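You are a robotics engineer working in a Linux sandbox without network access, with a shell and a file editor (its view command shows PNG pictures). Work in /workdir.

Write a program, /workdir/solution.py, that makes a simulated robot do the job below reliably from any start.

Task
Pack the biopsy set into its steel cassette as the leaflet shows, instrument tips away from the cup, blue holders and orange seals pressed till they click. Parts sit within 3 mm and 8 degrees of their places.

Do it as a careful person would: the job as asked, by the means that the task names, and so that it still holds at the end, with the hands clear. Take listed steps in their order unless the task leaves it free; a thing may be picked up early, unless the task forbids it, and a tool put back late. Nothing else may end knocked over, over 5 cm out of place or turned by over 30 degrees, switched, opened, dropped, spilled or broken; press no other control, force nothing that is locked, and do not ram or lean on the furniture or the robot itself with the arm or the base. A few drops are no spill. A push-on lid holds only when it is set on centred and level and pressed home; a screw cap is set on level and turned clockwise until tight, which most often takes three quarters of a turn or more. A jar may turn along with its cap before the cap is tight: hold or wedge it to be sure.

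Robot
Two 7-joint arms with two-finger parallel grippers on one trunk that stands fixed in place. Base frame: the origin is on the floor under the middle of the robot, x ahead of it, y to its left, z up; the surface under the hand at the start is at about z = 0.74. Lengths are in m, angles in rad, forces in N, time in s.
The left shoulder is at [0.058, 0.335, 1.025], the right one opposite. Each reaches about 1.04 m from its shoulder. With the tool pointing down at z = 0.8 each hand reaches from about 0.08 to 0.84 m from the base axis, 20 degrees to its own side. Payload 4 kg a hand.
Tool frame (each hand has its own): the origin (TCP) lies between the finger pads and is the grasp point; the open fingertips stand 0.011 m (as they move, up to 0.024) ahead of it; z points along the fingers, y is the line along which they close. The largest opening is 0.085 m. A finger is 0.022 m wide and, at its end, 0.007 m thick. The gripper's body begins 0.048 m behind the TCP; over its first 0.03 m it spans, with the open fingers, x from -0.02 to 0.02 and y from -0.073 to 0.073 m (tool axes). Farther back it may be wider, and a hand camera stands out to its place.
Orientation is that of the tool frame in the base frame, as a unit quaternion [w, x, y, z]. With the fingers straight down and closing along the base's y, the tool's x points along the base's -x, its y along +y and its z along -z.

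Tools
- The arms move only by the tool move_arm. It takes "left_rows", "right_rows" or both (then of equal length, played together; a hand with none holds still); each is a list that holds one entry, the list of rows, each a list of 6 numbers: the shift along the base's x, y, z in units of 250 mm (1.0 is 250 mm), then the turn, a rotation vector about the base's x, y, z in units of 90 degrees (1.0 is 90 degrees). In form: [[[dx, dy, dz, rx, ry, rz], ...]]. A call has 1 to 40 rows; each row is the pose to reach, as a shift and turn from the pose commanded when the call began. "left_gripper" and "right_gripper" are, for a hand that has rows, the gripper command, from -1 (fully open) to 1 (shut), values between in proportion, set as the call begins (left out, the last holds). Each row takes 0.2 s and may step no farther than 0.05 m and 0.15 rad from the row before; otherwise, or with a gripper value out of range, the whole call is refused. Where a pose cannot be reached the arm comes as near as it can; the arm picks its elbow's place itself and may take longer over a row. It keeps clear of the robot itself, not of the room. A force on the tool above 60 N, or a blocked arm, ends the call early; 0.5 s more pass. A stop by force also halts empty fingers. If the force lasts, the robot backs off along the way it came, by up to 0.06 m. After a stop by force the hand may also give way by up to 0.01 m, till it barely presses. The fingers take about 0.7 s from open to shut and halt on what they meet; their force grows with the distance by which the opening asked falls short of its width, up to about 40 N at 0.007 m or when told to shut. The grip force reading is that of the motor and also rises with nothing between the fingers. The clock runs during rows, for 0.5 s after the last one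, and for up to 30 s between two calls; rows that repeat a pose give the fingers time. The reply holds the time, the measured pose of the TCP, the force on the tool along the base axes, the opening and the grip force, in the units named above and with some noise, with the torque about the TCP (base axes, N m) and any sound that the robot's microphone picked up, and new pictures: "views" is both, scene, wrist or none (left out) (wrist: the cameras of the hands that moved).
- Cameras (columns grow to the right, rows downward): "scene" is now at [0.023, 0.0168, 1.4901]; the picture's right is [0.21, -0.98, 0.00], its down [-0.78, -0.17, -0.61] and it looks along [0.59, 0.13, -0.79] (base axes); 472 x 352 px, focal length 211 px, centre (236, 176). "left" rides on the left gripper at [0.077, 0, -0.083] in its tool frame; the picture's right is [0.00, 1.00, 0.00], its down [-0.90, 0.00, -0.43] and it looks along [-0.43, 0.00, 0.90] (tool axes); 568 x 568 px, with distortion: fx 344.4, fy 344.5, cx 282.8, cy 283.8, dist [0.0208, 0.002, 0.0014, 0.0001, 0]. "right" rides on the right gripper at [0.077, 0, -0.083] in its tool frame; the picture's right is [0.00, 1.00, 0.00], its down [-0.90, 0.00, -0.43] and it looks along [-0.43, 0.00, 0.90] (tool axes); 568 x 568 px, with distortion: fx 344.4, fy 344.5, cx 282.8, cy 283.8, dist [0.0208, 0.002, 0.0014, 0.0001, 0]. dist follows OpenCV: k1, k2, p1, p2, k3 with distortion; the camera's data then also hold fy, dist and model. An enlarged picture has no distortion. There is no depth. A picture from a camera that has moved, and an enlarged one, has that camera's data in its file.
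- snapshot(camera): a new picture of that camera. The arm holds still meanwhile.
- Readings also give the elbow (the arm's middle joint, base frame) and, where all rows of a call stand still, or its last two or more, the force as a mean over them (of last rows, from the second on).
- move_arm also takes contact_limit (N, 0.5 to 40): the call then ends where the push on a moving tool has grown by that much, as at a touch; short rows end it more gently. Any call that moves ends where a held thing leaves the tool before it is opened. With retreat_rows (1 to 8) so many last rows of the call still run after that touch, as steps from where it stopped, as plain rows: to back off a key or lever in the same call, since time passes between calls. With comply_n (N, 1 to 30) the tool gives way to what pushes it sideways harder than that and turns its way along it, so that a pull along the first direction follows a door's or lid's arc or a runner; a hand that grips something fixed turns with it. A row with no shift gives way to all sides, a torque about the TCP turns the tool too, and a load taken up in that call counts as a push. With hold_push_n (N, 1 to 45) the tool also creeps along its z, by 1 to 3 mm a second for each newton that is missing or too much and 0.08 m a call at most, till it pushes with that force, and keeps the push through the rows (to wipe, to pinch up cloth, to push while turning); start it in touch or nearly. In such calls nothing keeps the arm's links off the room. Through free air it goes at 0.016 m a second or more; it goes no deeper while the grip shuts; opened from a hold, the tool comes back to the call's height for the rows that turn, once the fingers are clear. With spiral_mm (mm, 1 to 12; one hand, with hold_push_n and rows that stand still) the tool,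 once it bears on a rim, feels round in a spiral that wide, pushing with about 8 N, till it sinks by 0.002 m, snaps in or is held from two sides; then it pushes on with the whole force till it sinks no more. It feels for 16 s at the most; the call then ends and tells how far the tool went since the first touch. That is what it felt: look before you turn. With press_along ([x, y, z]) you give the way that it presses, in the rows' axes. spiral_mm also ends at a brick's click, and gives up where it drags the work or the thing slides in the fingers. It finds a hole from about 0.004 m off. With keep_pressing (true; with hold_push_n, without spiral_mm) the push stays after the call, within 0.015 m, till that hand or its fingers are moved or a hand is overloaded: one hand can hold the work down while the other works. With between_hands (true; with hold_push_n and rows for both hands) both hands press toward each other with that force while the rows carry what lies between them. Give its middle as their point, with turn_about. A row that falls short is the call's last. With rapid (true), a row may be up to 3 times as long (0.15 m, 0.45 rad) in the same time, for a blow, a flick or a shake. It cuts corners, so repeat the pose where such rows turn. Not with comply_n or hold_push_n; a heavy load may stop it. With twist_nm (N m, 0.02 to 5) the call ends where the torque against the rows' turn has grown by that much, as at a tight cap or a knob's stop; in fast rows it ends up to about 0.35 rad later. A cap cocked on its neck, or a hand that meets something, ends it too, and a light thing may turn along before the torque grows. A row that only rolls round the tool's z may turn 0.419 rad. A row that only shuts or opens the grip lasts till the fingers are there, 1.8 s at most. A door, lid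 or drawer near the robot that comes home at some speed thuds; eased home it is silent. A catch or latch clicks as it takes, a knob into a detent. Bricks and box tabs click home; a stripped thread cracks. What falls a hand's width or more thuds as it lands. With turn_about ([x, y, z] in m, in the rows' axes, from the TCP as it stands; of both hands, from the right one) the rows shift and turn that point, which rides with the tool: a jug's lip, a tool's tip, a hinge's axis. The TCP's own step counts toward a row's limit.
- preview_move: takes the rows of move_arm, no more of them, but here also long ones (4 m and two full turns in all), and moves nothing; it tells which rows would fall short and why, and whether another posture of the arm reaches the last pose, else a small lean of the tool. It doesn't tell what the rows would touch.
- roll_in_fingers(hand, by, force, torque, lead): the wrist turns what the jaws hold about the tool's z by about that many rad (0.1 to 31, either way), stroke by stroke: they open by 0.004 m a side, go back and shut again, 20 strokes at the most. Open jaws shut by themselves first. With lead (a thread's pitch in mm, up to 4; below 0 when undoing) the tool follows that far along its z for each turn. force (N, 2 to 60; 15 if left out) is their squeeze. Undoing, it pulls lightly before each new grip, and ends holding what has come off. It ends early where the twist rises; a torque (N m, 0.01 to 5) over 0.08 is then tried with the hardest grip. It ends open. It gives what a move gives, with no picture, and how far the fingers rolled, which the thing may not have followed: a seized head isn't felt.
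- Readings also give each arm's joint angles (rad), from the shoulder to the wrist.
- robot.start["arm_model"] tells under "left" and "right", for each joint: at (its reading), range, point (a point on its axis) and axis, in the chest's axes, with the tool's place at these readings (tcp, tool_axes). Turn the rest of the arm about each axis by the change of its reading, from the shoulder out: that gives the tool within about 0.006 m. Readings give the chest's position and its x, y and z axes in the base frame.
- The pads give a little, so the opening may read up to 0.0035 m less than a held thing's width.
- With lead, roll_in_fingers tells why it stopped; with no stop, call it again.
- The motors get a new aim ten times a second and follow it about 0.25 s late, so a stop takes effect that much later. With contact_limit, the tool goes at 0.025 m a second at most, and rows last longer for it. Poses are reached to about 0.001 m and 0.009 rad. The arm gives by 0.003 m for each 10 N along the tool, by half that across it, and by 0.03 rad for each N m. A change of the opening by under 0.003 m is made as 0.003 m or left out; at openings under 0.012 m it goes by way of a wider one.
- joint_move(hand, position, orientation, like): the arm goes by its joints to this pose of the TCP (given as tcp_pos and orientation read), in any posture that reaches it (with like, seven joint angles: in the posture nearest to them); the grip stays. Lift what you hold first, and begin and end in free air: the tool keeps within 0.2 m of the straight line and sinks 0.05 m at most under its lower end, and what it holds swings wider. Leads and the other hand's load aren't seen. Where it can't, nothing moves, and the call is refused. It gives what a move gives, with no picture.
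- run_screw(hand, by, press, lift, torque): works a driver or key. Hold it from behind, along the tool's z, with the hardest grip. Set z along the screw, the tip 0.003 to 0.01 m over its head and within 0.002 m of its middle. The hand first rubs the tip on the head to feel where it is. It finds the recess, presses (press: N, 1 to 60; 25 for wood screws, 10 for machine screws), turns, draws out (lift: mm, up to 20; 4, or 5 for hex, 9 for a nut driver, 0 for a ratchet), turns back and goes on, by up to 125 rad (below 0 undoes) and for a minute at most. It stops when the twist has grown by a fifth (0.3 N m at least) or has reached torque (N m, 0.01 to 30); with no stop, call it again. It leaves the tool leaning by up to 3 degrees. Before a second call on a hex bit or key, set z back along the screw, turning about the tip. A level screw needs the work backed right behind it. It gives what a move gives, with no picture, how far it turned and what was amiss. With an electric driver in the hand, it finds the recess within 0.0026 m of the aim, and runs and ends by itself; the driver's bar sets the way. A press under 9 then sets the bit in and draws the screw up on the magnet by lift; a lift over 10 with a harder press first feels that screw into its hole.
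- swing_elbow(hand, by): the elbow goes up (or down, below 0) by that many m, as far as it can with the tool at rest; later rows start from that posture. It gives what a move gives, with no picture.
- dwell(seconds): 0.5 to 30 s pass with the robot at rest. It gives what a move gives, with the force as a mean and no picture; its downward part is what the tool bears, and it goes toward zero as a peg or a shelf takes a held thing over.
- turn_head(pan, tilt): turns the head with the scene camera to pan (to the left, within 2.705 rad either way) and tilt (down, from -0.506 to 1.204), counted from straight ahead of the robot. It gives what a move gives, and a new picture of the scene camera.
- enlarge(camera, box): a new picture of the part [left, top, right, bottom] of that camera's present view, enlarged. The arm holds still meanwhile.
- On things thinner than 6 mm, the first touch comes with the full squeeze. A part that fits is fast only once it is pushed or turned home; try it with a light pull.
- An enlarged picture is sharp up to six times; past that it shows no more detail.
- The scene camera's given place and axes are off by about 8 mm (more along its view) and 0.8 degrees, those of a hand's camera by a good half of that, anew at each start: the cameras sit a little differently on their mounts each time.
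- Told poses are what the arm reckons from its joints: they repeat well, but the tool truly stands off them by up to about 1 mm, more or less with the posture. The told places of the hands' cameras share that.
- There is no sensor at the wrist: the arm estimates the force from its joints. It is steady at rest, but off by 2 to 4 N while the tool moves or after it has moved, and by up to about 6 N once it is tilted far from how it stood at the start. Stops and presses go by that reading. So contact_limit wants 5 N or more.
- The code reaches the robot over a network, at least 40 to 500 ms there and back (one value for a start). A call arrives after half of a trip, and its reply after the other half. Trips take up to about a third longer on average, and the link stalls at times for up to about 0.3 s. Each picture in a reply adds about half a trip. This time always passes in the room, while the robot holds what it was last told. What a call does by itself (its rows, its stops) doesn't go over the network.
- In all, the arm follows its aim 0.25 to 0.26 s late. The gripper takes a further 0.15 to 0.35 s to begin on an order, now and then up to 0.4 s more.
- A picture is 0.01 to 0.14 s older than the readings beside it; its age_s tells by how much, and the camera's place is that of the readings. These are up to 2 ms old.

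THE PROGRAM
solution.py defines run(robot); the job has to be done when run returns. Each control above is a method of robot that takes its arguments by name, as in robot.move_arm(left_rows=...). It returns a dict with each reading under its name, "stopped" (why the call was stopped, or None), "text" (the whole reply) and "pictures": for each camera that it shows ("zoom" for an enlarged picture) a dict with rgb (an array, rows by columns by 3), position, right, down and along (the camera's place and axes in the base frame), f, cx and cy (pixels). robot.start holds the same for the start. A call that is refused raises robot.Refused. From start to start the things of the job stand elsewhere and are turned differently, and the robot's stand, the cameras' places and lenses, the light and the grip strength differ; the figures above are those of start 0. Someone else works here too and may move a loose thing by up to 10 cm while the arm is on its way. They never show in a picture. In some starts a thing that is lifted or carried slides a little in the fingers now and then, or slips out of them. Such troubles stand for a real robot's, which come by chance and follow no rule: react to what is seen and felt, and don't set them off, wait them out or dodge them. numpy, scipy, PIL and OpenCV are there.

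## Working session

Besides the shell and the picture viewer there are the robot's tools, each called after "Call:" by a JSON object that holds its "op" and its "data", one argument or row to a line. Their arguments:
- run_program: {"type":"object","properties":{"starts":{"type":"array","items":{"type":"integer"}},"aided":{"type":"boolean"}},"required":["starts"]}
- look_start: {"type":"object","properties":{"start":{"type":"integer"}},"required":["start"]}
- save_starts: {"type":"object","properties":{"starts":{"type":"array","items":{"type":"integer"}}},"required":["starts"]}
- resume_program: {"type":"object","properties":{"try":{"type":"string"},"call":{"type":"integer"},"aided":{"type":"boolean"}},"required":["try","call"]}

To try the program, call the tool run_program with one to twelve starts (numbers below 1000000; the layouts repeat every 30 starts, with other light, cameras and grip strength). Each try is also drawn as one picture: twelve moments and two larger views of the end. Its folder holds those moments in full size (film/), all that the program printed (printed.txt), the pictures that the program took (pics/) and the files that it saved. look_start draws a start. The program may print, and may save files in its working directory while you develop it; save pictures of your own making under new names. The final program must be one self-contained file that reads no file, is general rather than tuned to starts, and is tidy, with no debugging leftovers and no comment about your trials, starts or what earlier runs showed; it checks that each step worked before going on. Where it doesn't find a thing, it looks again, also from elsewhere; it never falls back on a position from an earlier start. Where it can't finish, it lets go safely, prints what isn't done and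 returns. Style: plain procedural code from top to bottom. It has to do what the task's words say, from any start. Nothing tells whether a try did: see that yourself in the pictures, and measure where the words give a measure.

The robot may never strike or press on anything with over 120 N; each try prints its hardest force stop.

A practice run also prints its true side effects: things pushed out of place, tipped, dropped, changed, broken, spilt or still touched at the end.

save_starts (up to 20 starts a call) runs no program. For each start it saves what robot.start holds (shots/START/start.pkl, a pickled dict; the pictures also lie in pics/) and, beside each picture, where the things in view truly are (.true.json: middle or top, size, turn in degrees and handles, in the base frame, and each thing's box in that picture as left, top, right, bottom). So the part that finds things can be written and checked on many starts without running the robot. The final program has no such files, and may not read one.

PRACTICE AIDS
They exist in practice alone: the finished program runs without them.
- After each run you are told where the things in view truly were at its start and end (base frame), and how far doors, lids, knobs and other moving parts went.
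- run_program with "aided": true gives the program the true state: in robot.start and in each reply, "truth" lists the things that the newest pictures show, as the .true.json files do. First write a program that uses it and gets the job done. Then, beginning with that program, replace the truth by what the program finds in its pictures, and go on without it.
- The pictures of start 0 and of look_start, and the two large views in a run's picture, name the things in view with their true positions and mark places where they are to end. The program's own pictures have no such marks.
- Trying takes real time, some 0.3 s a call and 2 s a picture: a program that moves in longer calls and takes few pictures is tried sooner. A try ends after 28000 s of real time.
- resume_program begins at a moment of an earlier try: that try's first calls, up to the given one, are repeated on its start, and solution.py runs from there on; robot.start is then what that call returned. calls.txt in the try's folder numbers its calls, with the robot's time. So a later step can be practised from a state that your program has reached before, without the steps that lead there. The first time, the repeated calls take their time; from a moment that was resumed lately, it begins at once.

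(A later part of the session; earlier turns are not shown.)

```bash
cd /workdir && cat src/e_see.py src/f_find.py
```

```text
# ---------------------------------------------------------------- finding things in pictures

# The quality of a fit is the share of a shape's edges that the pictures show.
POOR_FIT, FAIR_FIT, GOOD_FIT = 0.42, 0.48, 0.6


def hidden(points, eye, things):
    """Which points these things keep from the eye's sight."""
    covered = np.zeros(len(points), bool)
    for name, pose in things:
        local = apply(inverse(pose), points)
        sight = apply(inverse(pose), eye) - local
        for piece in SHAPES[name]["solids"]:
            normals, offsets = piece["planes"][:, :3].T, piece["planes"][:, 3]
            rate = sight @ normals + 1e-12
            crossing = -(local @ normals + offsets + 0.15 * MM) / rate
            covered |= np.where(rate > 0, crossing, 1).min(axis=1) > np.where(rate < 0, crossing, 0).max(axis=1)
    return covered


def in_sight(view, points, things):
    pixels = project(view, points)
    seen = ((pixels > 4) & (pixels < len(view["rgb"]) - 5)).all(axis=1)
    seen[seen] = ~hidden(points[seen], view["camera"][:3, 3], [*things, *fingers(view["tool"], view["width"])])
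    return seen


def outline(view, name, pose):
    """The points of a shape's outline and creases that a view shows, and the edges' directions there."""
    points, directions, n1, n2 = SHAPES[name]["edges"].transpose(1, 0, 2)
    sight = apply(inverse(pose), view["camera"][:3, 3]) - points
    faces = (n1 * sight).sum(axis=1) > 0, (n2 * sight).sum(axis=1) > 0
    shown = (faces[0] != faces[1]) | (faces[0] & ((n1 * n2).sum(axis=1) < 0.5))
    points, directions = apply(pose, points[shown]), directions[shown] @ pose[:3, :3].T
    shown = ~hidden(points, view["camera"][:3, 3], [(name, pose)])
    return points[shown], directions[shown]


def edge_offsets(view, pixels, normals, reach):
    """How far along its normal each pixel's edge lies, within `reach` pixels, and how distinct it is."""
    stride = max(reach / 6, 0.5)
    steps = np.arange(-9, 10) * stride
    image = cv2.GaussianBlur(view["rgb"], (0, 0), max(0.6, 0.7 * stride))
    along = np.c_[-normals[:, 1], normals[:, 0]] * stride
    profile = sum(cv2.remap(image, np.float32((pixels + k * along)[:, None] + steps[:, None] * normals[:, None]),
                            None, cv2.INTER_LINEAR, borderMode=cv2.BORDER_REPLICATE) for k in (-2, 0, 2)) / 3
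    slope = length(profile[:, 2:] - profile[:, :-2]) / (length(profile.mean(axis=1))[:, None] + 40)
    before, at, after = slope[:, :-2], slope[:, 1:-1], slope[:, 2:]
    peaks = np.where((at >= before) & (at > after), at, 0)
    best = (peaks / (peaks + 0.08) * np.exp(-(steps[2:-2] / stride / 7) ** 2)).argmax(axis=1)
    before, at, after, peak = (a[np.arange(len(best)), best] for a in (before, at, after, peaks))
    offsets = steps[2:-2][best] + 0.5 * stride * (after - before) / np.maximum(2 * at - before - after, 1e-6)
    return np.clip(offsets, -8 * stride, 8 * stride), peak ** 2 / (peak ** 2 + 0.03 ** 2)


def refine(views, name, pose, slack, reaches=(4, 2.5, 1.5, 1), axes=np.eye(4), screens=()):
    """Draws a shape onto the edges in the views. Returns its pose and the share of its edges found.

    slack tells how far it may be off along the axes (mm) and about them (degrees).
    """
    slack = np.array(slack) * ([MM] * 3 + [np.pi / 180] * 3)
    frame, start, total = placed_at(axes, apply(pose, SHAPES[name]["middle"])), pose, np.zeros(6)
    for reach in reaches:
        rows, missing, lever = [], 0, placed_at(axes, apply(pose, SHAPES[name]["middle"]))
        for view in views:
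            points, directions = outline(view, name, pose)
            seen = in_sight(view, points, screens)
            points, directions, missing = points[seen], directions[seen], missing + np.sum(~seen)
            if len(points) < 12:
                continue
            pixels, scale = project(view, points), pixel_size(view, frame[:3, 3]) / MM
            normals = unit(project(view, points + MM * directions) - pixels) @ [[0, 1], [-1, 0]]
            offsets, weights = edge_offsets(view, pixels, normals, reach / scale)
            slopes = [((project(view, apply(lever @ nudge(step) @ inverse(lever), points)) - pixels) * normals).sum(axis=1)
                      for step in np.eye(6) * 1e-5]
            rows.append(np.c_[np.transpose(slopes) * 1e5 * scale * slack, offsets * scale, weights,
                              np.full(len(points), max(0.25, 0.7 * scale))])
        if not rows:
            return pose, 0.0
        rows = np.vstack(rows)
        slopes, offsets, weights, fine = rows[:, :6], *rows[:, 6:].T
        step = np.zeros(6)
        for tolerance in (0.6 * reach, 0.4 * reach, 0.25 * reach, 0.2 * reach):
            trust = weights / (1 + ((offsets - slopes @ step) / tolerance) ** 2) ** 2 / tolerance ** 2 * 30 / len(rows)
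            step = np.linalg.solve(slopes.T * trust @ slopes + np.eye(6), slopes.T * trust @ offsets - total)
        total += step
        pose = frame @ nudge(total * slack) @ inverse(frame) @ start
    return pose, np.sum(weights * np.exp(-((offsets - slopes @ step) / (2 * fine)) ** 2)) / (len(rows) + 0.25 * missing)


def likeness(rgb, colour):
    """How well pixels match a colour, from 0 to 1; shade counts for little."""
    wanted = np.log(np.float32(colour) + 10)
    excess = np.log(np.maximum(rgb, 0) + 10) - wanted
    shade = excess.mean(axis=-1)
    hue = length(excess - shade[..., None]) / (0.07 + 0.3 * length(wanted - wanted.mean()))
    return np.exp(-hue ** 2 - (shade / 0.6) ** 2)


def colour_match(view, name, pose):
    """How well the coloured solid of a part agrees with the picture."""
    part = SHAPES[name]
    points = apply(pose, part["middle"] + 0.7 * (part["solids"][0]["edges"][:, 0] - part["middle"]))
    pixels = project(view, points[in_sight(view, points, [])]).round().astype(int)
    return likeness(view["rgb"][pixels[:, 1], pixels[:, 0]], part["colour"]).mean() if len(pixels) else 0.0


def ground_at(point, name=None):
    """The height at which a part rests there: on its stand, the cassette's floor, the board or the table."""
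    x, y, _ = apply(inverse(state["board"]), point) / MM
    if name in INSTRUMENTS and abs(x + 74) < 15 and abs(y - 221) < 60:
        level = 17.7
    elif name == "lid" and abs(x + 83) < 40 and abs(y) < 40:
        level = 16
    elif abs(x - 80) < 70 and abs(y) < 115:
        level = 12
    else:
        level = 8 if abs(x) < 170 and abs(y) < 290 else 0
    return state["board"][2, 3] + level * MM


def stood(name, orientation, spot):
    """The pose of a shape that stands on the ground with its middle over a spot."""
    middle, corners = (apply(orientation, SHAPES[name][key]) for key in ("middle", "corners"))
    return placed_at(orientation, [*(spot - middle)[:2], ground_at(spot, name) - corners[:, 2].min()])


def stood_in_line(view, name, orientation, pixel):
    """The same, with its middle on the ray through a pixel."""
    pose = stood(name, orientation, cast(view, pixel, state["board"][2, 3] + 15 * MM)[0])
    return stood(name, orientation, cast(view, pixel, apply(pose, SHAPES[name]["middle"])[2])[0])


def edge_field(view, plane, half, pixel):
    """The strength and direction of the edges on a plane, as two channels of the doubled angle."""
    image = np.log(cv2.GaussianBlur(rectify(view, view["rgb"], plane, half, pixel), (0, 0), 0.7) + 25)
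    slope = (cv2.Sobel(image, cv2.CV_32F, 1, 0) + 1j * cv2.Sobel(image, cv2.CV_32F, 0, 1)) / 8
    field = (slope ** 2).sum(axis=2) / ((np.abs(slope) ** 2).sum(axis=2) + 0.025 ** 2)
    return np.float32(np.dstack([field.real, field.imag]))


def scan(view, name, pixel, orientations, reach):
    """Slides a shape's outline about a pixel in each orientation. Returns scores and poses, best first."""
    level = shift(*cast(view, pixel, state["board"][2, 3] + 8 * MM)[0])
    cell = np.clip(SHAPES[name]["size"] / 110, 0.7 * MM, 2 * MM)
    radius, leeway = int((0.62 * SHAPES[name]["size"] + 16 * MM) / cell), int(reach / cell)
    field = edge_field(view, level, (radius + leeway) * cell, cell)
    results = []
    for orientation in orientations:
        points, directions = outline(view, name, stood_in_line(view, name, orientation, pixel))
        a, b = ((cast(view, project(view, p), level[2, 3]) - level[:3, 3]) / cell for p in (points, points + MM * directions))
        doubled = 2 * np.arctan2((b - a)[:, 1], (b - a)[:, 0])
        cells = np.clip(a[:, :2].round().astype(int) + radius, 0, 2 * radius)
        kernel = np.zeros((2 * radius + 1, 2 * radius + 1, 2), np.float32)
        np.add.at(kernel, (cells[:, 1], cells[:, 0]), -np.c_[np.cos(doubled), np.sin(doubled)] / len(points))
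        _, score, _, (u, v) = cv2.minMaxLoc(cv2.matchTemplate(field, kernel, cv2.TM_CCORR))
        spot = apply(level, np.array([u - leeway, v - leeway, 0]) * cell)
        results.append((score, stood_in_line(view, name, orientation, project(view, spot))))
    return sorted(results, key=lambda result: -result[0])


def coloured_spots(view, name):
    """The pixels at which a part's colour gathers in a patch of about its size."""
    middle = cast(view, [len(view["rgb"]) / 2] * 2, state["board"][2, 3] + 15 * MM)[0]
    scale = pixel_size(view, middle)
    small = cv2.resize(view["rgb"], None, fx=0.5, fy=0.5, interpolation=cv2.INTER_AREA)
    like = likeness(small, SHAPES[name]["colour"])
    sigma = np.ptp(SHAPES[name]["solids"][0]["corners"], axis=0).max() / 4 / (2 * scale)
    gathered = cv2.GaussianBlur(like, (0, 0), sigma) - cv2.GaussianBlur(like, (0, 0), 2.5 * sigma)
    peaks = (gathered >= cv2.dilate(gathered, np.ones((2 * int(1.5 * sigma) + 3,) * 2))) & (gathered > 0.025)
    pixels = (np.argwhere(peaks)[np.argsort(-gathered[peaks]), ::-1] * 2 + 0.5).reshape(-1, 2)
    spots = cast(view, pixels, middle[2])
    along = apply(inverse(state["board"]), spots)[:, 0]
    return pixels[(along > -0.215) & (along < 0.37) & in_sight(view, spots, screens())][:14 if name in ("cup", "white bush") else 6]


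def middle_of(name, pose):
    return apply(pose, SHAPES[name]["middle"])


def core(name, pose):
    """Points inside the coloured solid of a part."""
    return apply(pose, 0.8 * SHAPES[name]["solids"][0]["edges"][:, 0] + 0.2 * SHAPES[name]["middle"])


def overlap(first, second):
    return cKDTree(core(*first)).query(core(*second))[0].min() < 2.5 * MM or length(middle_of(*first) - middle_of(*second)) < 11 * MM


def possible(name, pose, solids):
    """Whether a part could be there: on the table, and inside no fixture and no packed part."""
    upper = core(name, pose)
    upper = upper[upper[:, 2] >= np.percentile(upper[:, 2], 75)]
    return (apply(inverse(state["board"]), middle_of(name, pose))[0] > -0.212 and gaps(upper, solids).min() > -0.5 * MM
            and not any(overlap((name, pose), thing) for thing in packed_things() if thing[0] == name))


def screens():
    return [thing for thing in fixtures() if thing[0] in ("walls", "leaflet")]


def fit_loose(views, name, pose):
    """Fits a part. A wrong colour counts against the fit, and so does a pose that other things mimic easily."""
    tilt = 7 if name in ("bar", "block") else 4
    pose, quality = refine(views, name, pose, (5, 5, 3, tilt, tilt, 5), screens=screens())
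    overturned = pose[2, 2] < (0.5 if name == "cup" else -0.7)
    quality *= min(1, 0.4 + max(colour_match(view, name, pose) for view in views)) * (0.8 if overturned else 1)
    return {"name": name, "pose": pose, "quality": quality}


def guess_poses(view, name, any_way_up):
    """Level poses on the ground in which a part would explain a patch of its colour, the likeliest first."""
    size = SHAPES[name]["size"]
    step, guesses = int(np.clip(0.6 / size, 3, 15)), []
    for pixel in coloured_spots(view, name):
        for rest, period in RESTS[KIND[name]][:3 if any_way_up else 1 if name == "cup" else 2]:
            ranked = scan(view, name, pixel, [turn(Z, yaw) @ rest for yaw in range(0, period, step)], 0.2 * size + 6 * MM)
            turned_round = [r for r in ranked if angle_between(r[1][:3, 2], ranked[0][1][:3, 2]) > 120]
            guesses += ranked[:1] + turned_round[:1]
    return [pose for score, pose in sorted(guesses, key=lambda guess: -guess[0])
            if score > 0.2 and colour_match(view, name, pose) > 0.15]


def detect(view, name, any_way_up=False):
    """All that looks like this part in a view."""
    solids = obstacles(fixtures() + packed_things())
    found = [fit_loose([view], name, pose) for pose in guess_poses(view, name, any_way_up) if possible(name, pose, solids)]
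    return [part for part in found if part["quality"] > 0.3 and possible(name, part["pose"], solids)]


def steps_left():
    return [step for step in STEPS if not any(np.array_equal(step[1], place) for _, place in state["packed"])]


def count_loose(name):
    """How many parts of this name are not yet packed."""
    return [step[0] for step in steps_left()].count(name)


def remember(found):
    """Keeps, of the old and the new sightings, the best that agree with the set and with each other."""
    kept = []
    for part in sorted(found + state["loose"], key=lambda part: -part["quality"]):
        refuted = any(name == part["name"] and length(spot - middle_of(name, part["pose"])) < 10 * MM
                      and part["quality"] < quality + 0.1 for name, spot, quality in state["refuted"])
        if not refuted and [k["name"] for k in kept].count(part["name"]) < count_loose(part["name"]) and not any(
                overlap((part["name"], part["pose"]), (k["name"], k["pose"])) for k in kept):
            kept.append(part)
    state["loose"] = kept


def forget(part):
    state["loose"] = [kept for kept in state["loose"] if kept is not part]


def take_stock(view, but=None, any_way_up=None):
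    """Brings the list of loose parts up to date with a view; what it fails to show counts as doubtful."""
    for part in state["loose"]:
        if part["name"] != but and in_sight(view, core(part["name"], part["pose"]), screens()).mean() > 0.8:
            part["quality"] = max(0.2, fit_loose([view], part["name"], part["pose"])["quality"])
    remember([part for name in KIND if name != but and count_loose(name) for part in detect(view, name, name == any_way_up)])
    note("stock", "; ".join("%s %.2f %s" % (p["name"], p["quality"], np.round(middle_of(p["name"], p["pose"]) / MM).astype(int).tolist()) for p in state["loose"]))  #D


# ---------------------------------------------------------------- looking for parts

def look_round(hand, dx=0.0, dy=0.0):
    """Pictures of the table on a hand's side."""
    spots = [apply(state["board"], np.array([x + dx, (y + dy) * SIDE[hand], 0]))
             for x, y in ((0.19, 0.13), (0.19, 0.4), (-0.11, 0.4), (-0.11, 0.13))]
    return [photo_from(hand, spot + [-0.06, 0, 0.38], spot, 0.21) for spot in spots]


def find_leaflet(views):
    """Fits the leaflet's stand, which the hands have to keep clear of."""
    def fit(guess, reaches):
        return refine(views, "leaflet", guess, (15, 15, 0.5, 0.1, 0.1, 4), reaches)

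    rough = max((fit(state["board"] @ shift(x, y) @ turn(Z, yaw), (16, 10, 6, 3)) for x in (0.19, 0.215)
                 for y in np.arange(-3, 4) * 0.022 for yaw in (-4, 4)), key=lambda result: result[1])[0]
    state["leaflet"] = max((fit(rough @ shift(x * MM, y * MM) @ turn(Z, yaw), (4, 3, 2)) for x in (-6, 0, 6)
                            for y in (-6, 0, 6) for yaw in (-2.5, 0, 2.5)), key=lambda result: result[1])[0]
    note("leaflet", brief(inverse(state["board"]) @ state["leaflet"] @ shift(0.0965)))  #D


def settle(views, part):
    """Where a fitted part is nearly level on even ground, sets it down exactly and fits it there again."""
    name, pose = part["name"], part["pose"]
    for rest, _ in RESTS[KIND[name]]:
        up, wanted = pose[2, :3], rest[2, :3] * [1, np.sign(pose[2, 1] + 1e-9), 1]
        if KIND[name] not in ("block", "bar", "lid"):
            wanted = np.r_[unit(up[:2] + 1e-9) * length(wanted[:2]), wanted[2]]
        level = stood(name, placed_at(pose, 0) @ spin(np.cross(wanted, up)), middle_of(name, pose))
        tilt, above = angle_between(up, wanted), (middle_of(name, pose) - middle_of(name, level))[2]
        if tilt < 7 and -8 * MM < above < 6 * MM:
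            level, quality = refine(views, name, level, (3, 3, 0.2, 0.1, 0.1, 2), screens=screens())
            if (tilt < 2.5 and above < 1.5 * MM) or quality > 0.85 * refine(views, name, pose, [0.1] * 6, (1,), screens=screens())[1]:
                return {**part, "pose": level}
    sunk = [ground_at(corner) - corner[2] for corner in apply(pose, SHAPES[name]["corners"])]
    return {**part, "pose": shift(z=max([depth for depth in sunk if depth < 3.5 * MM] + [0])) @ pose}


def look_twice(hand, pose, spot, halves):
    """Two pictures of a spot, from points that lie diagonally across the part that stands there in a pose."""
    ahead = unit((spot - shoulder(hand)) * [1, 1, 0])
    by_leaflet = apply(inverse(state["board"]), spot)[0] > 0.15
    eye = spot + (0.3 * Z - 0.05 * ahead if by_leaflet else 0.22 * Z - 0.02 * ahead)
    yaw = heading(max(pose[:3, :3].T, key=lambda axis: length(axis[:2])))
    across = min((turn(Z, yaw + angle)[:3, 0] for angle in (45, 135)), key=lambda way: abs(way @ ahead))
    return [photo_from(hand, eye + 0.075 * side * across, spot, half) for side, half in zip((-1, 1), halves)]


def leaned(part):
    """A part's pose, leaned in several ways about its middle."""
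    middle = shift(*middle_of(part["name"], part["pose"]))
    yaw = heading(max(part["pose"][:3, :3].T[::-1], key=lambda axis: length(axis[:2])))
    return [middle @ turn(turn(Z, yaw + way)[:3, 0], angle) @ inverse(middle) @ part["pose"]
            for way in (0, 90, 180, 270) for angle in (16, 34)]


def best_apart(fits, count):
    """The best fits, without those that merely repeat a better one."""
    kept = []
    for fit in sorted(fits, key=lambda fit: -fit["quality"]):
        if all(length((fit["pose"] - k["pose"])[:3, 3]) > 6 * MM for k in kept):
            kept.append(fit)
    return kept[:count]


def fit_astray(views, name, spot, leeway, fits):
    """More fits, for a part that may lie on top of other things or lean on them; its colour leads the way."""
    masks = [{**view, "rgb": np.dstack([np.float32(np.minimum(2 * likeness(view["rgb"], SHAPES[name]["colour"]), 1)) * 200] * 3)}
             for view in views]

    def fit(pose):
        rough = refine(views if name == "cup" else masks, name, pose, (8, 8, 8, 15, 15, 10), (7, 4, 2.5), screens=screens())[0]
        part = fit_loose(views, name, rough)
        return {**part, "quality": 0.9 * part["quality"]}

    for view in views:
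        guesses = [pose for pose in guess_poses(view, name, True) if length(middle_of(name, pose) - spot) < leeway + 0.02]
        for pose in guesses[:6]:
            ray = view["camera"][:3, 3] - middle_of(name, pose)
            fits = fits + [fit(shift(*ray / ray[2] * rise * MM) @ pose) for rise in (0, 13, 28, 45)]
    for count in (5, 2):
        fits = fits + [fit(pose) for part in best_apart(fits, count) for pose in leaned(part)]
    return fits


def examine(part):
    """Looks at a part's place from two sides. Returns the part with its exact pose, or None if it is not there."""
    name, spot, leeway = part["name"], middle_of(part["name"], part["pose"]), part.get("leeway", 0.025)
    solids = obstacles(fixtures() + packed_things())

    def best_of(fits):
        return max([{**part, "quality": 0}] + [fit for fit in fits if possible(name, fit["pose"], solids)],
                   key=lambda fit: fit["quality"])

    views = look_twice(nearer_hand(spot), part["pose"], spot, np.maximum((0.13, 0.045 + leeway), 0.6 * SHAPES[name]["size"]))
    guesses = [part["pose"]] + [guess["pose"] for view in views for guess in detect(view, name, any_way_up=True)]
    guesses += [state["cassette"] @ place for wanted, place, _ in steps_left() if wanted == name]
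    fits = [fit_loose(views, name, shift(z=rise) @ guess) for guess in guesses for rise in (0, 7 * MM)
            if length(middle_of(name, guess) - spot) < leeway]
    best = best_of(fits)
    plain = best["quality"]  #D
    if best["quality"] < GOOD_FIT:
        best = best_of(fit_astray(views, name, spot, leeway, fits))
    note("examine", name, "%.2f/0 %.2f/1" % (plain, best["quality"]), brief(best["pose"]), versus(name, best["pose"]))  #D
    forget(part)
    if best["quality"] < POOR_FIT:
        state["refuted"].append((name, spot, min(part["quality"], 0.6)))
        take_stock(views[0])
        return None
    best = settle(views, best)
    note("settled", brief(best["pose"]), versus(name, best["pose"]))  #D
    remember([{**best, "quality": 2}])
    take_stock(views[0], but=name)
    found = state["loose"][0]
    found["quality"] = best["quality"]
    return found if length(middle_of(name, best["pose"]) - spot) < 0.04 else examine(found)


def locate(name):
    """Finds a loose part: where it was last seen, else round that place, else all over the table."""
    def urgency(part):
        aside = np.abs(apply(inverse(state["cassette"]), middle_of(name, part["pose"])))
        return part["quality"] + (aside[0] < 0.08 and aside[1] < 0.145)

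    for offsets in ((0, 0), (0.05, -0.13), (-0.03, 0.13)):
        for attempt in range(4):
            part = max((part for part in state["loose"] if part["name"] == name), key=urgency, default=None)
            found = part and examine(part)
            if found:
                return found
            if part and attempt == 0:
                spot = middle_of(name, part["pose"])
                take_stock(photo_from(nearer_hand(spot), spot + [-0.06, 0, 0.36], spot, 0.18), any_way_up=name)
        for hand in HANDS:
            for view in look_round(hand, *offsets):
                take_stock(view, any_way_up=name)
    state["refuted"] = []
    raise Trouble("it is nowhere to be seen")
```

```bash
cd /workdir && sed -n 95,205p src/c_arm.py; cat src/g_plan.py
```

```text
    state["clicks"] += sounds.count("snap") + sounds.count("click") - sounds.count("pop")
    complete = not reply["stopped"] and "out of reach" not in reply["text"]
    state["aim"][hand] = target if complete else tool_pose(hand)
    extra = [l[:230] for l in reply["text"].splitlines() if not l.startswith(("time", "left_", "right_", "chest", "head ", "left joints", "right joints"))]  #D
    note("    ", hand[0], brief(tool_pose(hand) @ DOWN), "err", np.round((tool_pose(hand) - target)[:3, 3] / MM, 1).tolist(), "F", force(hand).tolist(), "w", opening(hand), reply[hand + "_grasp_force"], *extra)  #D
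    check_grips()
    return complete


def move(hand, *targets, width=None, step=0.04, rest=0, **options):
    """Moves in straight lines through the targets; the fingers set off for the width at once."""
    path = [state["aim"][hand]]
    for target in targets or path[:1]:
        last = path[-1]
        way, swing = (target - last)[:3, 3], rotvec(target @ inverse(last))
        count = int(max(length(way) / step, length(swing) / 0.13)) + 1
        path += [placed_at(spin(swing * share) @ last, last[:3, 3] + way * share) for share in np.arange(1, count + 1) / count]
    path += path[-1:] * rest
    if width is not None:
        options[hand + "_gripper"] = float(np.clip(1 - 2 * width / 0.085, -1, 1))
    while len(path) > 1:
        rows = []
        for pose in path[1:41]:
            rows.append([*(pose - path[0])[:3, 3] / 0.25, *rotvec(pose @ inverse(path[0])) / (np.pi / 2)])
            if length(rows[-1][3:]) > 1.5:
                break
        path = path[len(rows):]
        options[hand + "_rows"] = [np.array(rows).tolist()]
        if not take_reply(hand, state["robot"].move_arm(**options), path[0]):
            return False
    return True


def swing_to(hand, target):
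    """Goes to a pose in free air by the joints."""
    x, y, z, w = Rotation.from_matrix(target[:3, :3]).as_quat().tolist()
    reply = state["robot"].joint_move(hand=hand, position=target[:3, 3].tolist(), orientation=[w, x, y, z],
                                      like=postures(hand, target[None])[0][0].tolist())
    return take_reply(hand, reply, target)


def outward(hand, point, lean, roll=0, sideways=0):
    """A tool orientation that leans away from the shoulder, with the camera on the far side."""
    return turn(Z, heading(point - shoulder(hand))) @ turn(Y, -lean) @ turn(X, sideways) @ turn(Z, roll) @ DOWN


# ---------------------------------------------------------------- keeping clear of things

def fingertip(width):
    """How far ahead of the TCP the fingertips stand."""
    return np.interp(width, [0, 0.036, 0.06, 0.085], [0.024, 0.023, 0.019, 0.0108])


def fingers(tool, width):
    return [("finger", tool @ turn(Z, angle) @ shift(0, width / 2, fingertip(width))) for angle in (0, 180)]


def skin(name, spacing):
    """Points spread over the surface of a shape."""
    points = [SHAPES[name]["corners"], SHAPES[name]["edges"][::2, 0]]
    for piece in SHAPES[name]["solids"]:
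        ranges = [np.arange(values.min() + spacing / 2, values.max(), spacing) for values in piece["corners"].T]
        grid = np.stack(np.meshgrid(*ranges), axis=-1).reshape(-1, 3)
        heights = grid @ piece["planes"][:, :3].T + piece["planes"][:, 3]
        height, normal = heights.max(axis=1), piece["planes"][heights.argmax(axis=1), :3]
        points.append((grid - height[:, None] * normal)[(height < 0) & (height > -spacing)])
    return np.vstack(points)


FINGER_SKIN, PALM_SKIN = skin("finger", 7 * MM), skin("palm", 14 * MM)


def gripper_points(width):
    return np.vstack([PALM_SKIN] + [apply(pose, FINGER_SKIN) for _, pose in fingers(np.eye(4), width)])


def fixtures():
    frames = {"table": "board", "board": "board", "floor": "cassette", "walls": "cassette", "leaflet": "leaflet"}
    return [(name, state[frame]) for name, frame in frames.items() if frame in state]


def packed_things():
    return [(name, state["cassette"] @ pose) for name, pose in state["packed"]]


def surroundings(but=None):
    return fixtures() + packed_things() + [(part["name"], part["pose"]) for part in state["loose"] if part is not but]


def obstacles(things):
    """The things' solids, each drawn down to the ground: bounding boxes and planes."""
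    bounds, planes = [], []
    for name, pose in things:
        for piece in SHAPES[name]["solids"]:
            corners, normals = apply(pose, piece["corners"]), piece["planes"][:, :3] @ pose[:3, :3].T
            normals[:, 2] = np.maximum(normals[:, 2], 0)
            normals = np.vstack([unit(normals[length(normals) > 0.05]), Z])
            bounds.append([[*corners.min(axis=0)[:2], 0], corners.max(axis=0)])
            planes.append((normals.T, (corners @ normals.T).max(axis=0)))
    return np.array(bounds).reshape(-1, 2, 3) + [[-15 * MM], [15 * MM]], planes


def gaps(points, solids):
    """How far the points stay from each solid near them; below zero they are inside."""
    bounds, planes = solids
    result = [15 * MM]
    for i in np.flatnonzero(((bounds[:, 0] < points.max(axis=0)) & (bounds[:, 1] > points.min(axis=0))).all(axis=1)):
        near = points[points[:, 2] < bounds[i, 1, 2]]
        near = near[((near > bounds[i, 0]) & (near < bounds[i, 1])).all(axis=1)]
        if len(near):
            result.append((near @ planes[i][0] - planes[i][1]).max(axis=1).min())
# ---------------------------------------------------------------- choosing grips

FLAT_LEANS = (0, 8, 16, 24, 32, 40)
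ROUND_LEANS = (0, 8, 16, 24, 32, 38, 52, 70, 90, 110, 128, 142)


def grip(frame, width, lean, x, z, cost=0.0, gives=False):
    """The tool in a part's frame: fingertips at (x, z) of a frame, closing along its y and leaning about it."""
    pose = frame @ shift(x * MM, 0, z * MM) @ turn(Y, -lean) @ DOWN @ shift(z=-fingertip(width * MM))
    return {"pose": pose, "width": width * MM, "cost": cost, "gives": gives}


def corner_drop(lean):
    """How far the corner of a leaning fingertip lies under its middle (mm)."""
    return 11 * abs(np.sin(np.radians(lean)))


def both_ways(leans):
    return sorted({sign * lean for lean in leans for sign in (-1, 1)})


def awkward(lean):
    """A slight lean that lifts the camera shows best where a held part is."""
    return min(((lean - 14) / 30) ** 2, 1.5)


def flat_grips(frame, width, bottom, rim, places=(0,)):
    return [grip(frame, width, lean, x, max(bottom, rim + 2 + corner_drop(lean)), awkward(lean) + x / 18)
            for x in places for lean in both_ways(FLAT_LEANS)]


def turning_grips(frame, width, radius, bottom, top, rim):
    """Grips from all round a section; the steep ones clear the seat's rim, the others the ground when it lies."""
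    grips = []
    for lean in both_ways(ROUND_LEANS):
        x = -np.sign(lean) * max(corner_drop(90 - lean) + 1.5 - radius, -4)
        if abs(lean) <= 32:
            x, z = 0, max(bottom, rim + 2 + corner_drop(lean))
        elif abs(lean) <= 52:
            z = max(bottom, 2 + corner_drop(lean))
        else:
            z = min((bottom + top) / 2, top - 2 - corner_drop(lean) if abs(lean) >= 128 else top)
        grips.append(grip(frame, width, lean, x, z, awkward(lean)))
    return grips


def round_grips(radius, bottom, top, rim):
    """The same for a round part; hard by something, it can also be taken off centre or by its two ends."""
    off_centre = [grip(UPRIGHT, 2 * radius, 0, x, top - 7, 2.5) for x in (-7, 7)]
    ends = [grip(seat(0, 0, top / 2, ON_SIDE), top, 0, x, -3.5, 1.5) for x in (-6, 0, 6)]
    return turning_grips(UPRIGHT, 2 * radius, radius, bottom, top, rim) + off_centre + ends


ACROSS = turn(Z, 90)
GRIPS = {
    "block": flat_grips(UPRIGHT, 24, 8, 6, (0, 25)) + turning_grips(ACROSS, 72, 12, 6, 15, 6),
    "bar": flat_grips(UPRIGHT, 12, 11, 7.5, (0, 30, 55)) + [
        grip(seat(x, 0, 11.5, turn(X, side)) @ turn(Z, way), 23, lean, 0, corner_drop(lean) - 4.8, abs(lean) / 60,
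             gives=x > 0 and lean * (way - 90) >= 0)
        for x in (45, 0) for side in (-90, 90) for way in (0, 180) for lean in both_ways(FLAT_LEANS)],
    "instrument": [grip(LYING @ turn(Z, way), 14, lean, x, corner_drop(lean) / 2 - 3.5, awkward(lean) + abs(x) / 12)
                   for x in (0, -20, 20) for way in (0, 180) for lean in both_ways(FLAT_LEANS)],
    "bush": round_grips(6.5, 17, 29, 11),
    "vial": round_grips(8, 21, 32, 10),
    "cup": round_grips(18, 12, 28, 7),
    "seal": round_grips(9, 5.5, 17, 1.5),
    "lid": flat_grips(UPRIGHT, 14, 8, 4.5) + flat_grips(ACROSS, 60, 8, 4.5),
}
OPEN_TO_TAKE, OPEN_TO_LEAVE, DETOUR = 8 * MM, 4 * MM, 3.0
MEETINGS = [shift(0.5, 0, 0.88) @ turn(Z, yaw) @ turn(X, roll) for yaw in range(0, 360, 30) for roll in (-60, -45, -30, 30, 45, 60)]


def symmetries(name):
    return np.array([turn(Z, angle) for angle in range(0, 360, 180 if KIND[name] in ("block", "bar", "lid") else 15)])


def free_places(name, solids):
    """Poses on free, even ground in which a part can be set down to be gripped anew."""
    halo = np.array([turn(Z, angle)[:3, 0] * 0.018 for angle in range(0, 360, 45)])
    offsets = sorted(itertools.product(np.arange(-2, 3) * 0.02, repeat=2), key=length)
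    places = []
    for x, y in ((-0.12, -0.21), (0.08, -0.21), (0.08, 0.21), (-0.05, -0.36), (0.05, 0.36)):
        for rest, period in RESTS[KIND[name]][:2]:
            for yaw, (dx, dy) in itertools.product(range(0, period, 45), offsets):
                if places and places[-1][0] == (x, y, period, yaw):
                    continue
                pose = stood(name, turn(Z, yaw) @ rest, apply(state["board"], np.array([x + dx, y + dy, 0])))
                points = (apply(pose, SHAPES[name]["edges"][::9, 0])[:, None] + halo).reshape(-1, 3)
                ground = [ground_at(points[i]) for i in (*points.argmin(axis=0), *points.argmax(axis=0))]
                points[:, 2] = ground[0] + 2 * MM
                if np.ptp(ground) == 0 and gaps(points, solids).min() > MM:
                    places.append(((x, y, period, yaw), pose))
    return [pose for _, pose in places]


def crowding(tool, width, solids):
    """A cost for how near the gripper comes to things; inf where it would run into one."""
    gap = gaps(apply(tool, gripper_points(width)), solids) / MM
    return np.inf if gap.min() < -1.2 else np.sum(2 * np.maximum(1 - gap / 4, 0) ** 2 + 10 * np.maximum(0.2 - gap, 0))


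def hands_clash(giver, giver_width, taker, taker_width):
    clouds = apply(giver, gripper_points(giver_width + OPEN_TO_TAKE)), apply(taker, gripper_points(taker_width + OPEN_TO_TAKE))
    return cKDTree(clouds[0]).query(clouds[1], distance_upper_bound=0.012)[0].min() < np.inf


def plan(name, goal, part=None, holder=None):
    """The cheapest way to bring a resting or held part to its goal; with no goal, to any free place.

    It may lead over free places and, for a bar, from hand to hand. Returns its stops in order, each as
    (what to do, hand, number of the grip, pose of the part).
    """
    grips, turns, solids = list(GRIPS[KIND[name]]), symmetries(name), obstacles(surroundings(but=part))
    nodes = [("seat", goal)] if goal is not None else []
    if holder:
        held = state["held"][holder]
        grips[held["grip"]] = {**grips[held["grip"]], "pose": inverse(held["pose"])}
    else:
        nodes.append(("start", part["pose"]))
        for tilt in (-12, 12) if KIND[name] in ("block", "bar") else ():
            tilted = spin(part["pose"][:3, 0] * np.radians(tilt)) @ placed_at(part["pose"], 0) @ shift(*-SHAPES[name]["middle"])
            nodes.append(("askew", shift(*middle_of(name, part["pose"]) + 4.5 * MM * Z) @ tilted))
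    nodes += [("place", pose) for pose in free_places(name, solids)] + [("meeting", pose) for pose in MEETINGS * (name == "bar")]
    roles, poses = np.array([role for role, _ in nodes]), np.array([pose for _, pose in nodes])
    gives, meeting = np.array([g["gives"] for g in grips]), roles == "meeting"

    # The tables run over node, hand, grip and symmetry.
    tools = poses[:, None, None] @ turns[None, None] @ np.array([g["pose"] for g in grips])[None, :, None]
    cost = np.stack([postures(hand, tools.reshape(-1, 4, 4))[1].reshape(tools.shape[:3]) for hand in HANDS], axis=1)
    cost += np.array([g["cost"] for g in grips])[:, None] + DETOUR * (roles == "askew")[:, None, None, None]
    for hand, number in state["doubts"]:
        cost[:, HANDS.index(hand), number] += 1
    lowest = (tools[..., 2, :3] @ SHAPES["palm"]["corners"].T).min(axis=-1) + tools[..., 2, 3]
    cost += np.where((lowest < state["board"][2, 3] + 10 * MM) | (tools[..., 2, 2] > -0.3), np.inf, 0)[:, None]
    for h, hand in enumerate(HANDS):
        cost[meeting, h] += np.where(-tools[meeting][..., 1, 2] * SIDE[hand] > 0.3, 0, np.inf)
    cost[np.ix_(meeting, [0, 1], gives, [1])] = np.inf
    cannot_put = np.where(np.isin(roles, ("start", "askew"))[:, None] | np.outer(meeting, ~gives), np.inf, 0)[:, None]
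    cannot_take = np.where((roles == "seat")[:, None] | np.outer(meeting, gives), np.inf, 0)[:, None]
    ends, checked = roles == ("place" if goal is None else "seat"), set()

    while True:
        put, take = cost.min(axis=3) + cannot_put, cost.min(axis=3) + cannot_take
        carry = np.full(put.shape[1:], np.inf)
        for _ in range(5):
            leave = (take + carry).min(axis=2)
            onward = DETOUR + np.where(meeting[:, None], leave[:, ::-1], leave.min(axis=1, keepdims=True))
            onward[ends] = 0
            carry = (put + onward[:, :, None]).min(axis=0)
        route = []
        if holder:
            h, g = HANDS.index(holder), held["grip"]
            total = carry[h, g]
        else:
            totals = np.where(np.isin(roles, ("start", "askew"))[:, None, None], take + carry, np.inf)
            n, h, g = np.unravel_index(totals.argmin(), totals.shape)
            total, route = totals.min(), [("take", n, h, g)]
        if total == np.inf:
            raise Trouble("no grip reaches it")
        while True:
            n = (put[:, h, g] + onward[:, h]).argmin()
            route.append((roles[n], n, h, g))
            if ends[n]:
                break
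            options = take[n] + carry + np.where(meeting[n] & (np.arange(2) == h), np.inf, 0)[:, None]
            h, g = np.unravel_index(options.argmin(), options.shape)
            route.append(("take", n, h, g))
        stops, settled = [], True
        for i, (action, n, h, g) in enumerate(route):
            s = cost[n, h, g].argmin()
            stops.append((action, HANDS[h], g, poses[n] @ turns[s]))
            if (n, g, s) not in checked:
                checked.add((n, g, s))
                spare = OPEN_TO_LEAVE / 2 if action == "seat" else OPEN_TO_TAKE
                cost[n, :, g, s] += crowding(tools[n, g, s], grips[g]["width"] + spare, solids)
                settled = False
            if action == "take" and meeting[n]:
                giving = grips[route[i - 1][3]]
                if hands_clash(poses[n] @ giving["pose"], giving["width"], tools[n, g, s], grips[g]["width"]):
                    cost[meeting, :, g, s], settled = np.inf, False
        if settled:
            note("plan", name, "%.2f" % total, len(checked), *["| %s %s g%d %.1f %s" % (a, hand, g, cost[r[1], r[2], g].min(), np.round(np.r_[(pose @ grips[g]["pose"])[:3, 3] / MM, np.degrees(rotvec(pose @ grips[g]["pose"] @ DOWN))]).astype(int).tolist()) for (a, hand, g, pose), r in zip(stops, route)])  #D
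            return stops
```

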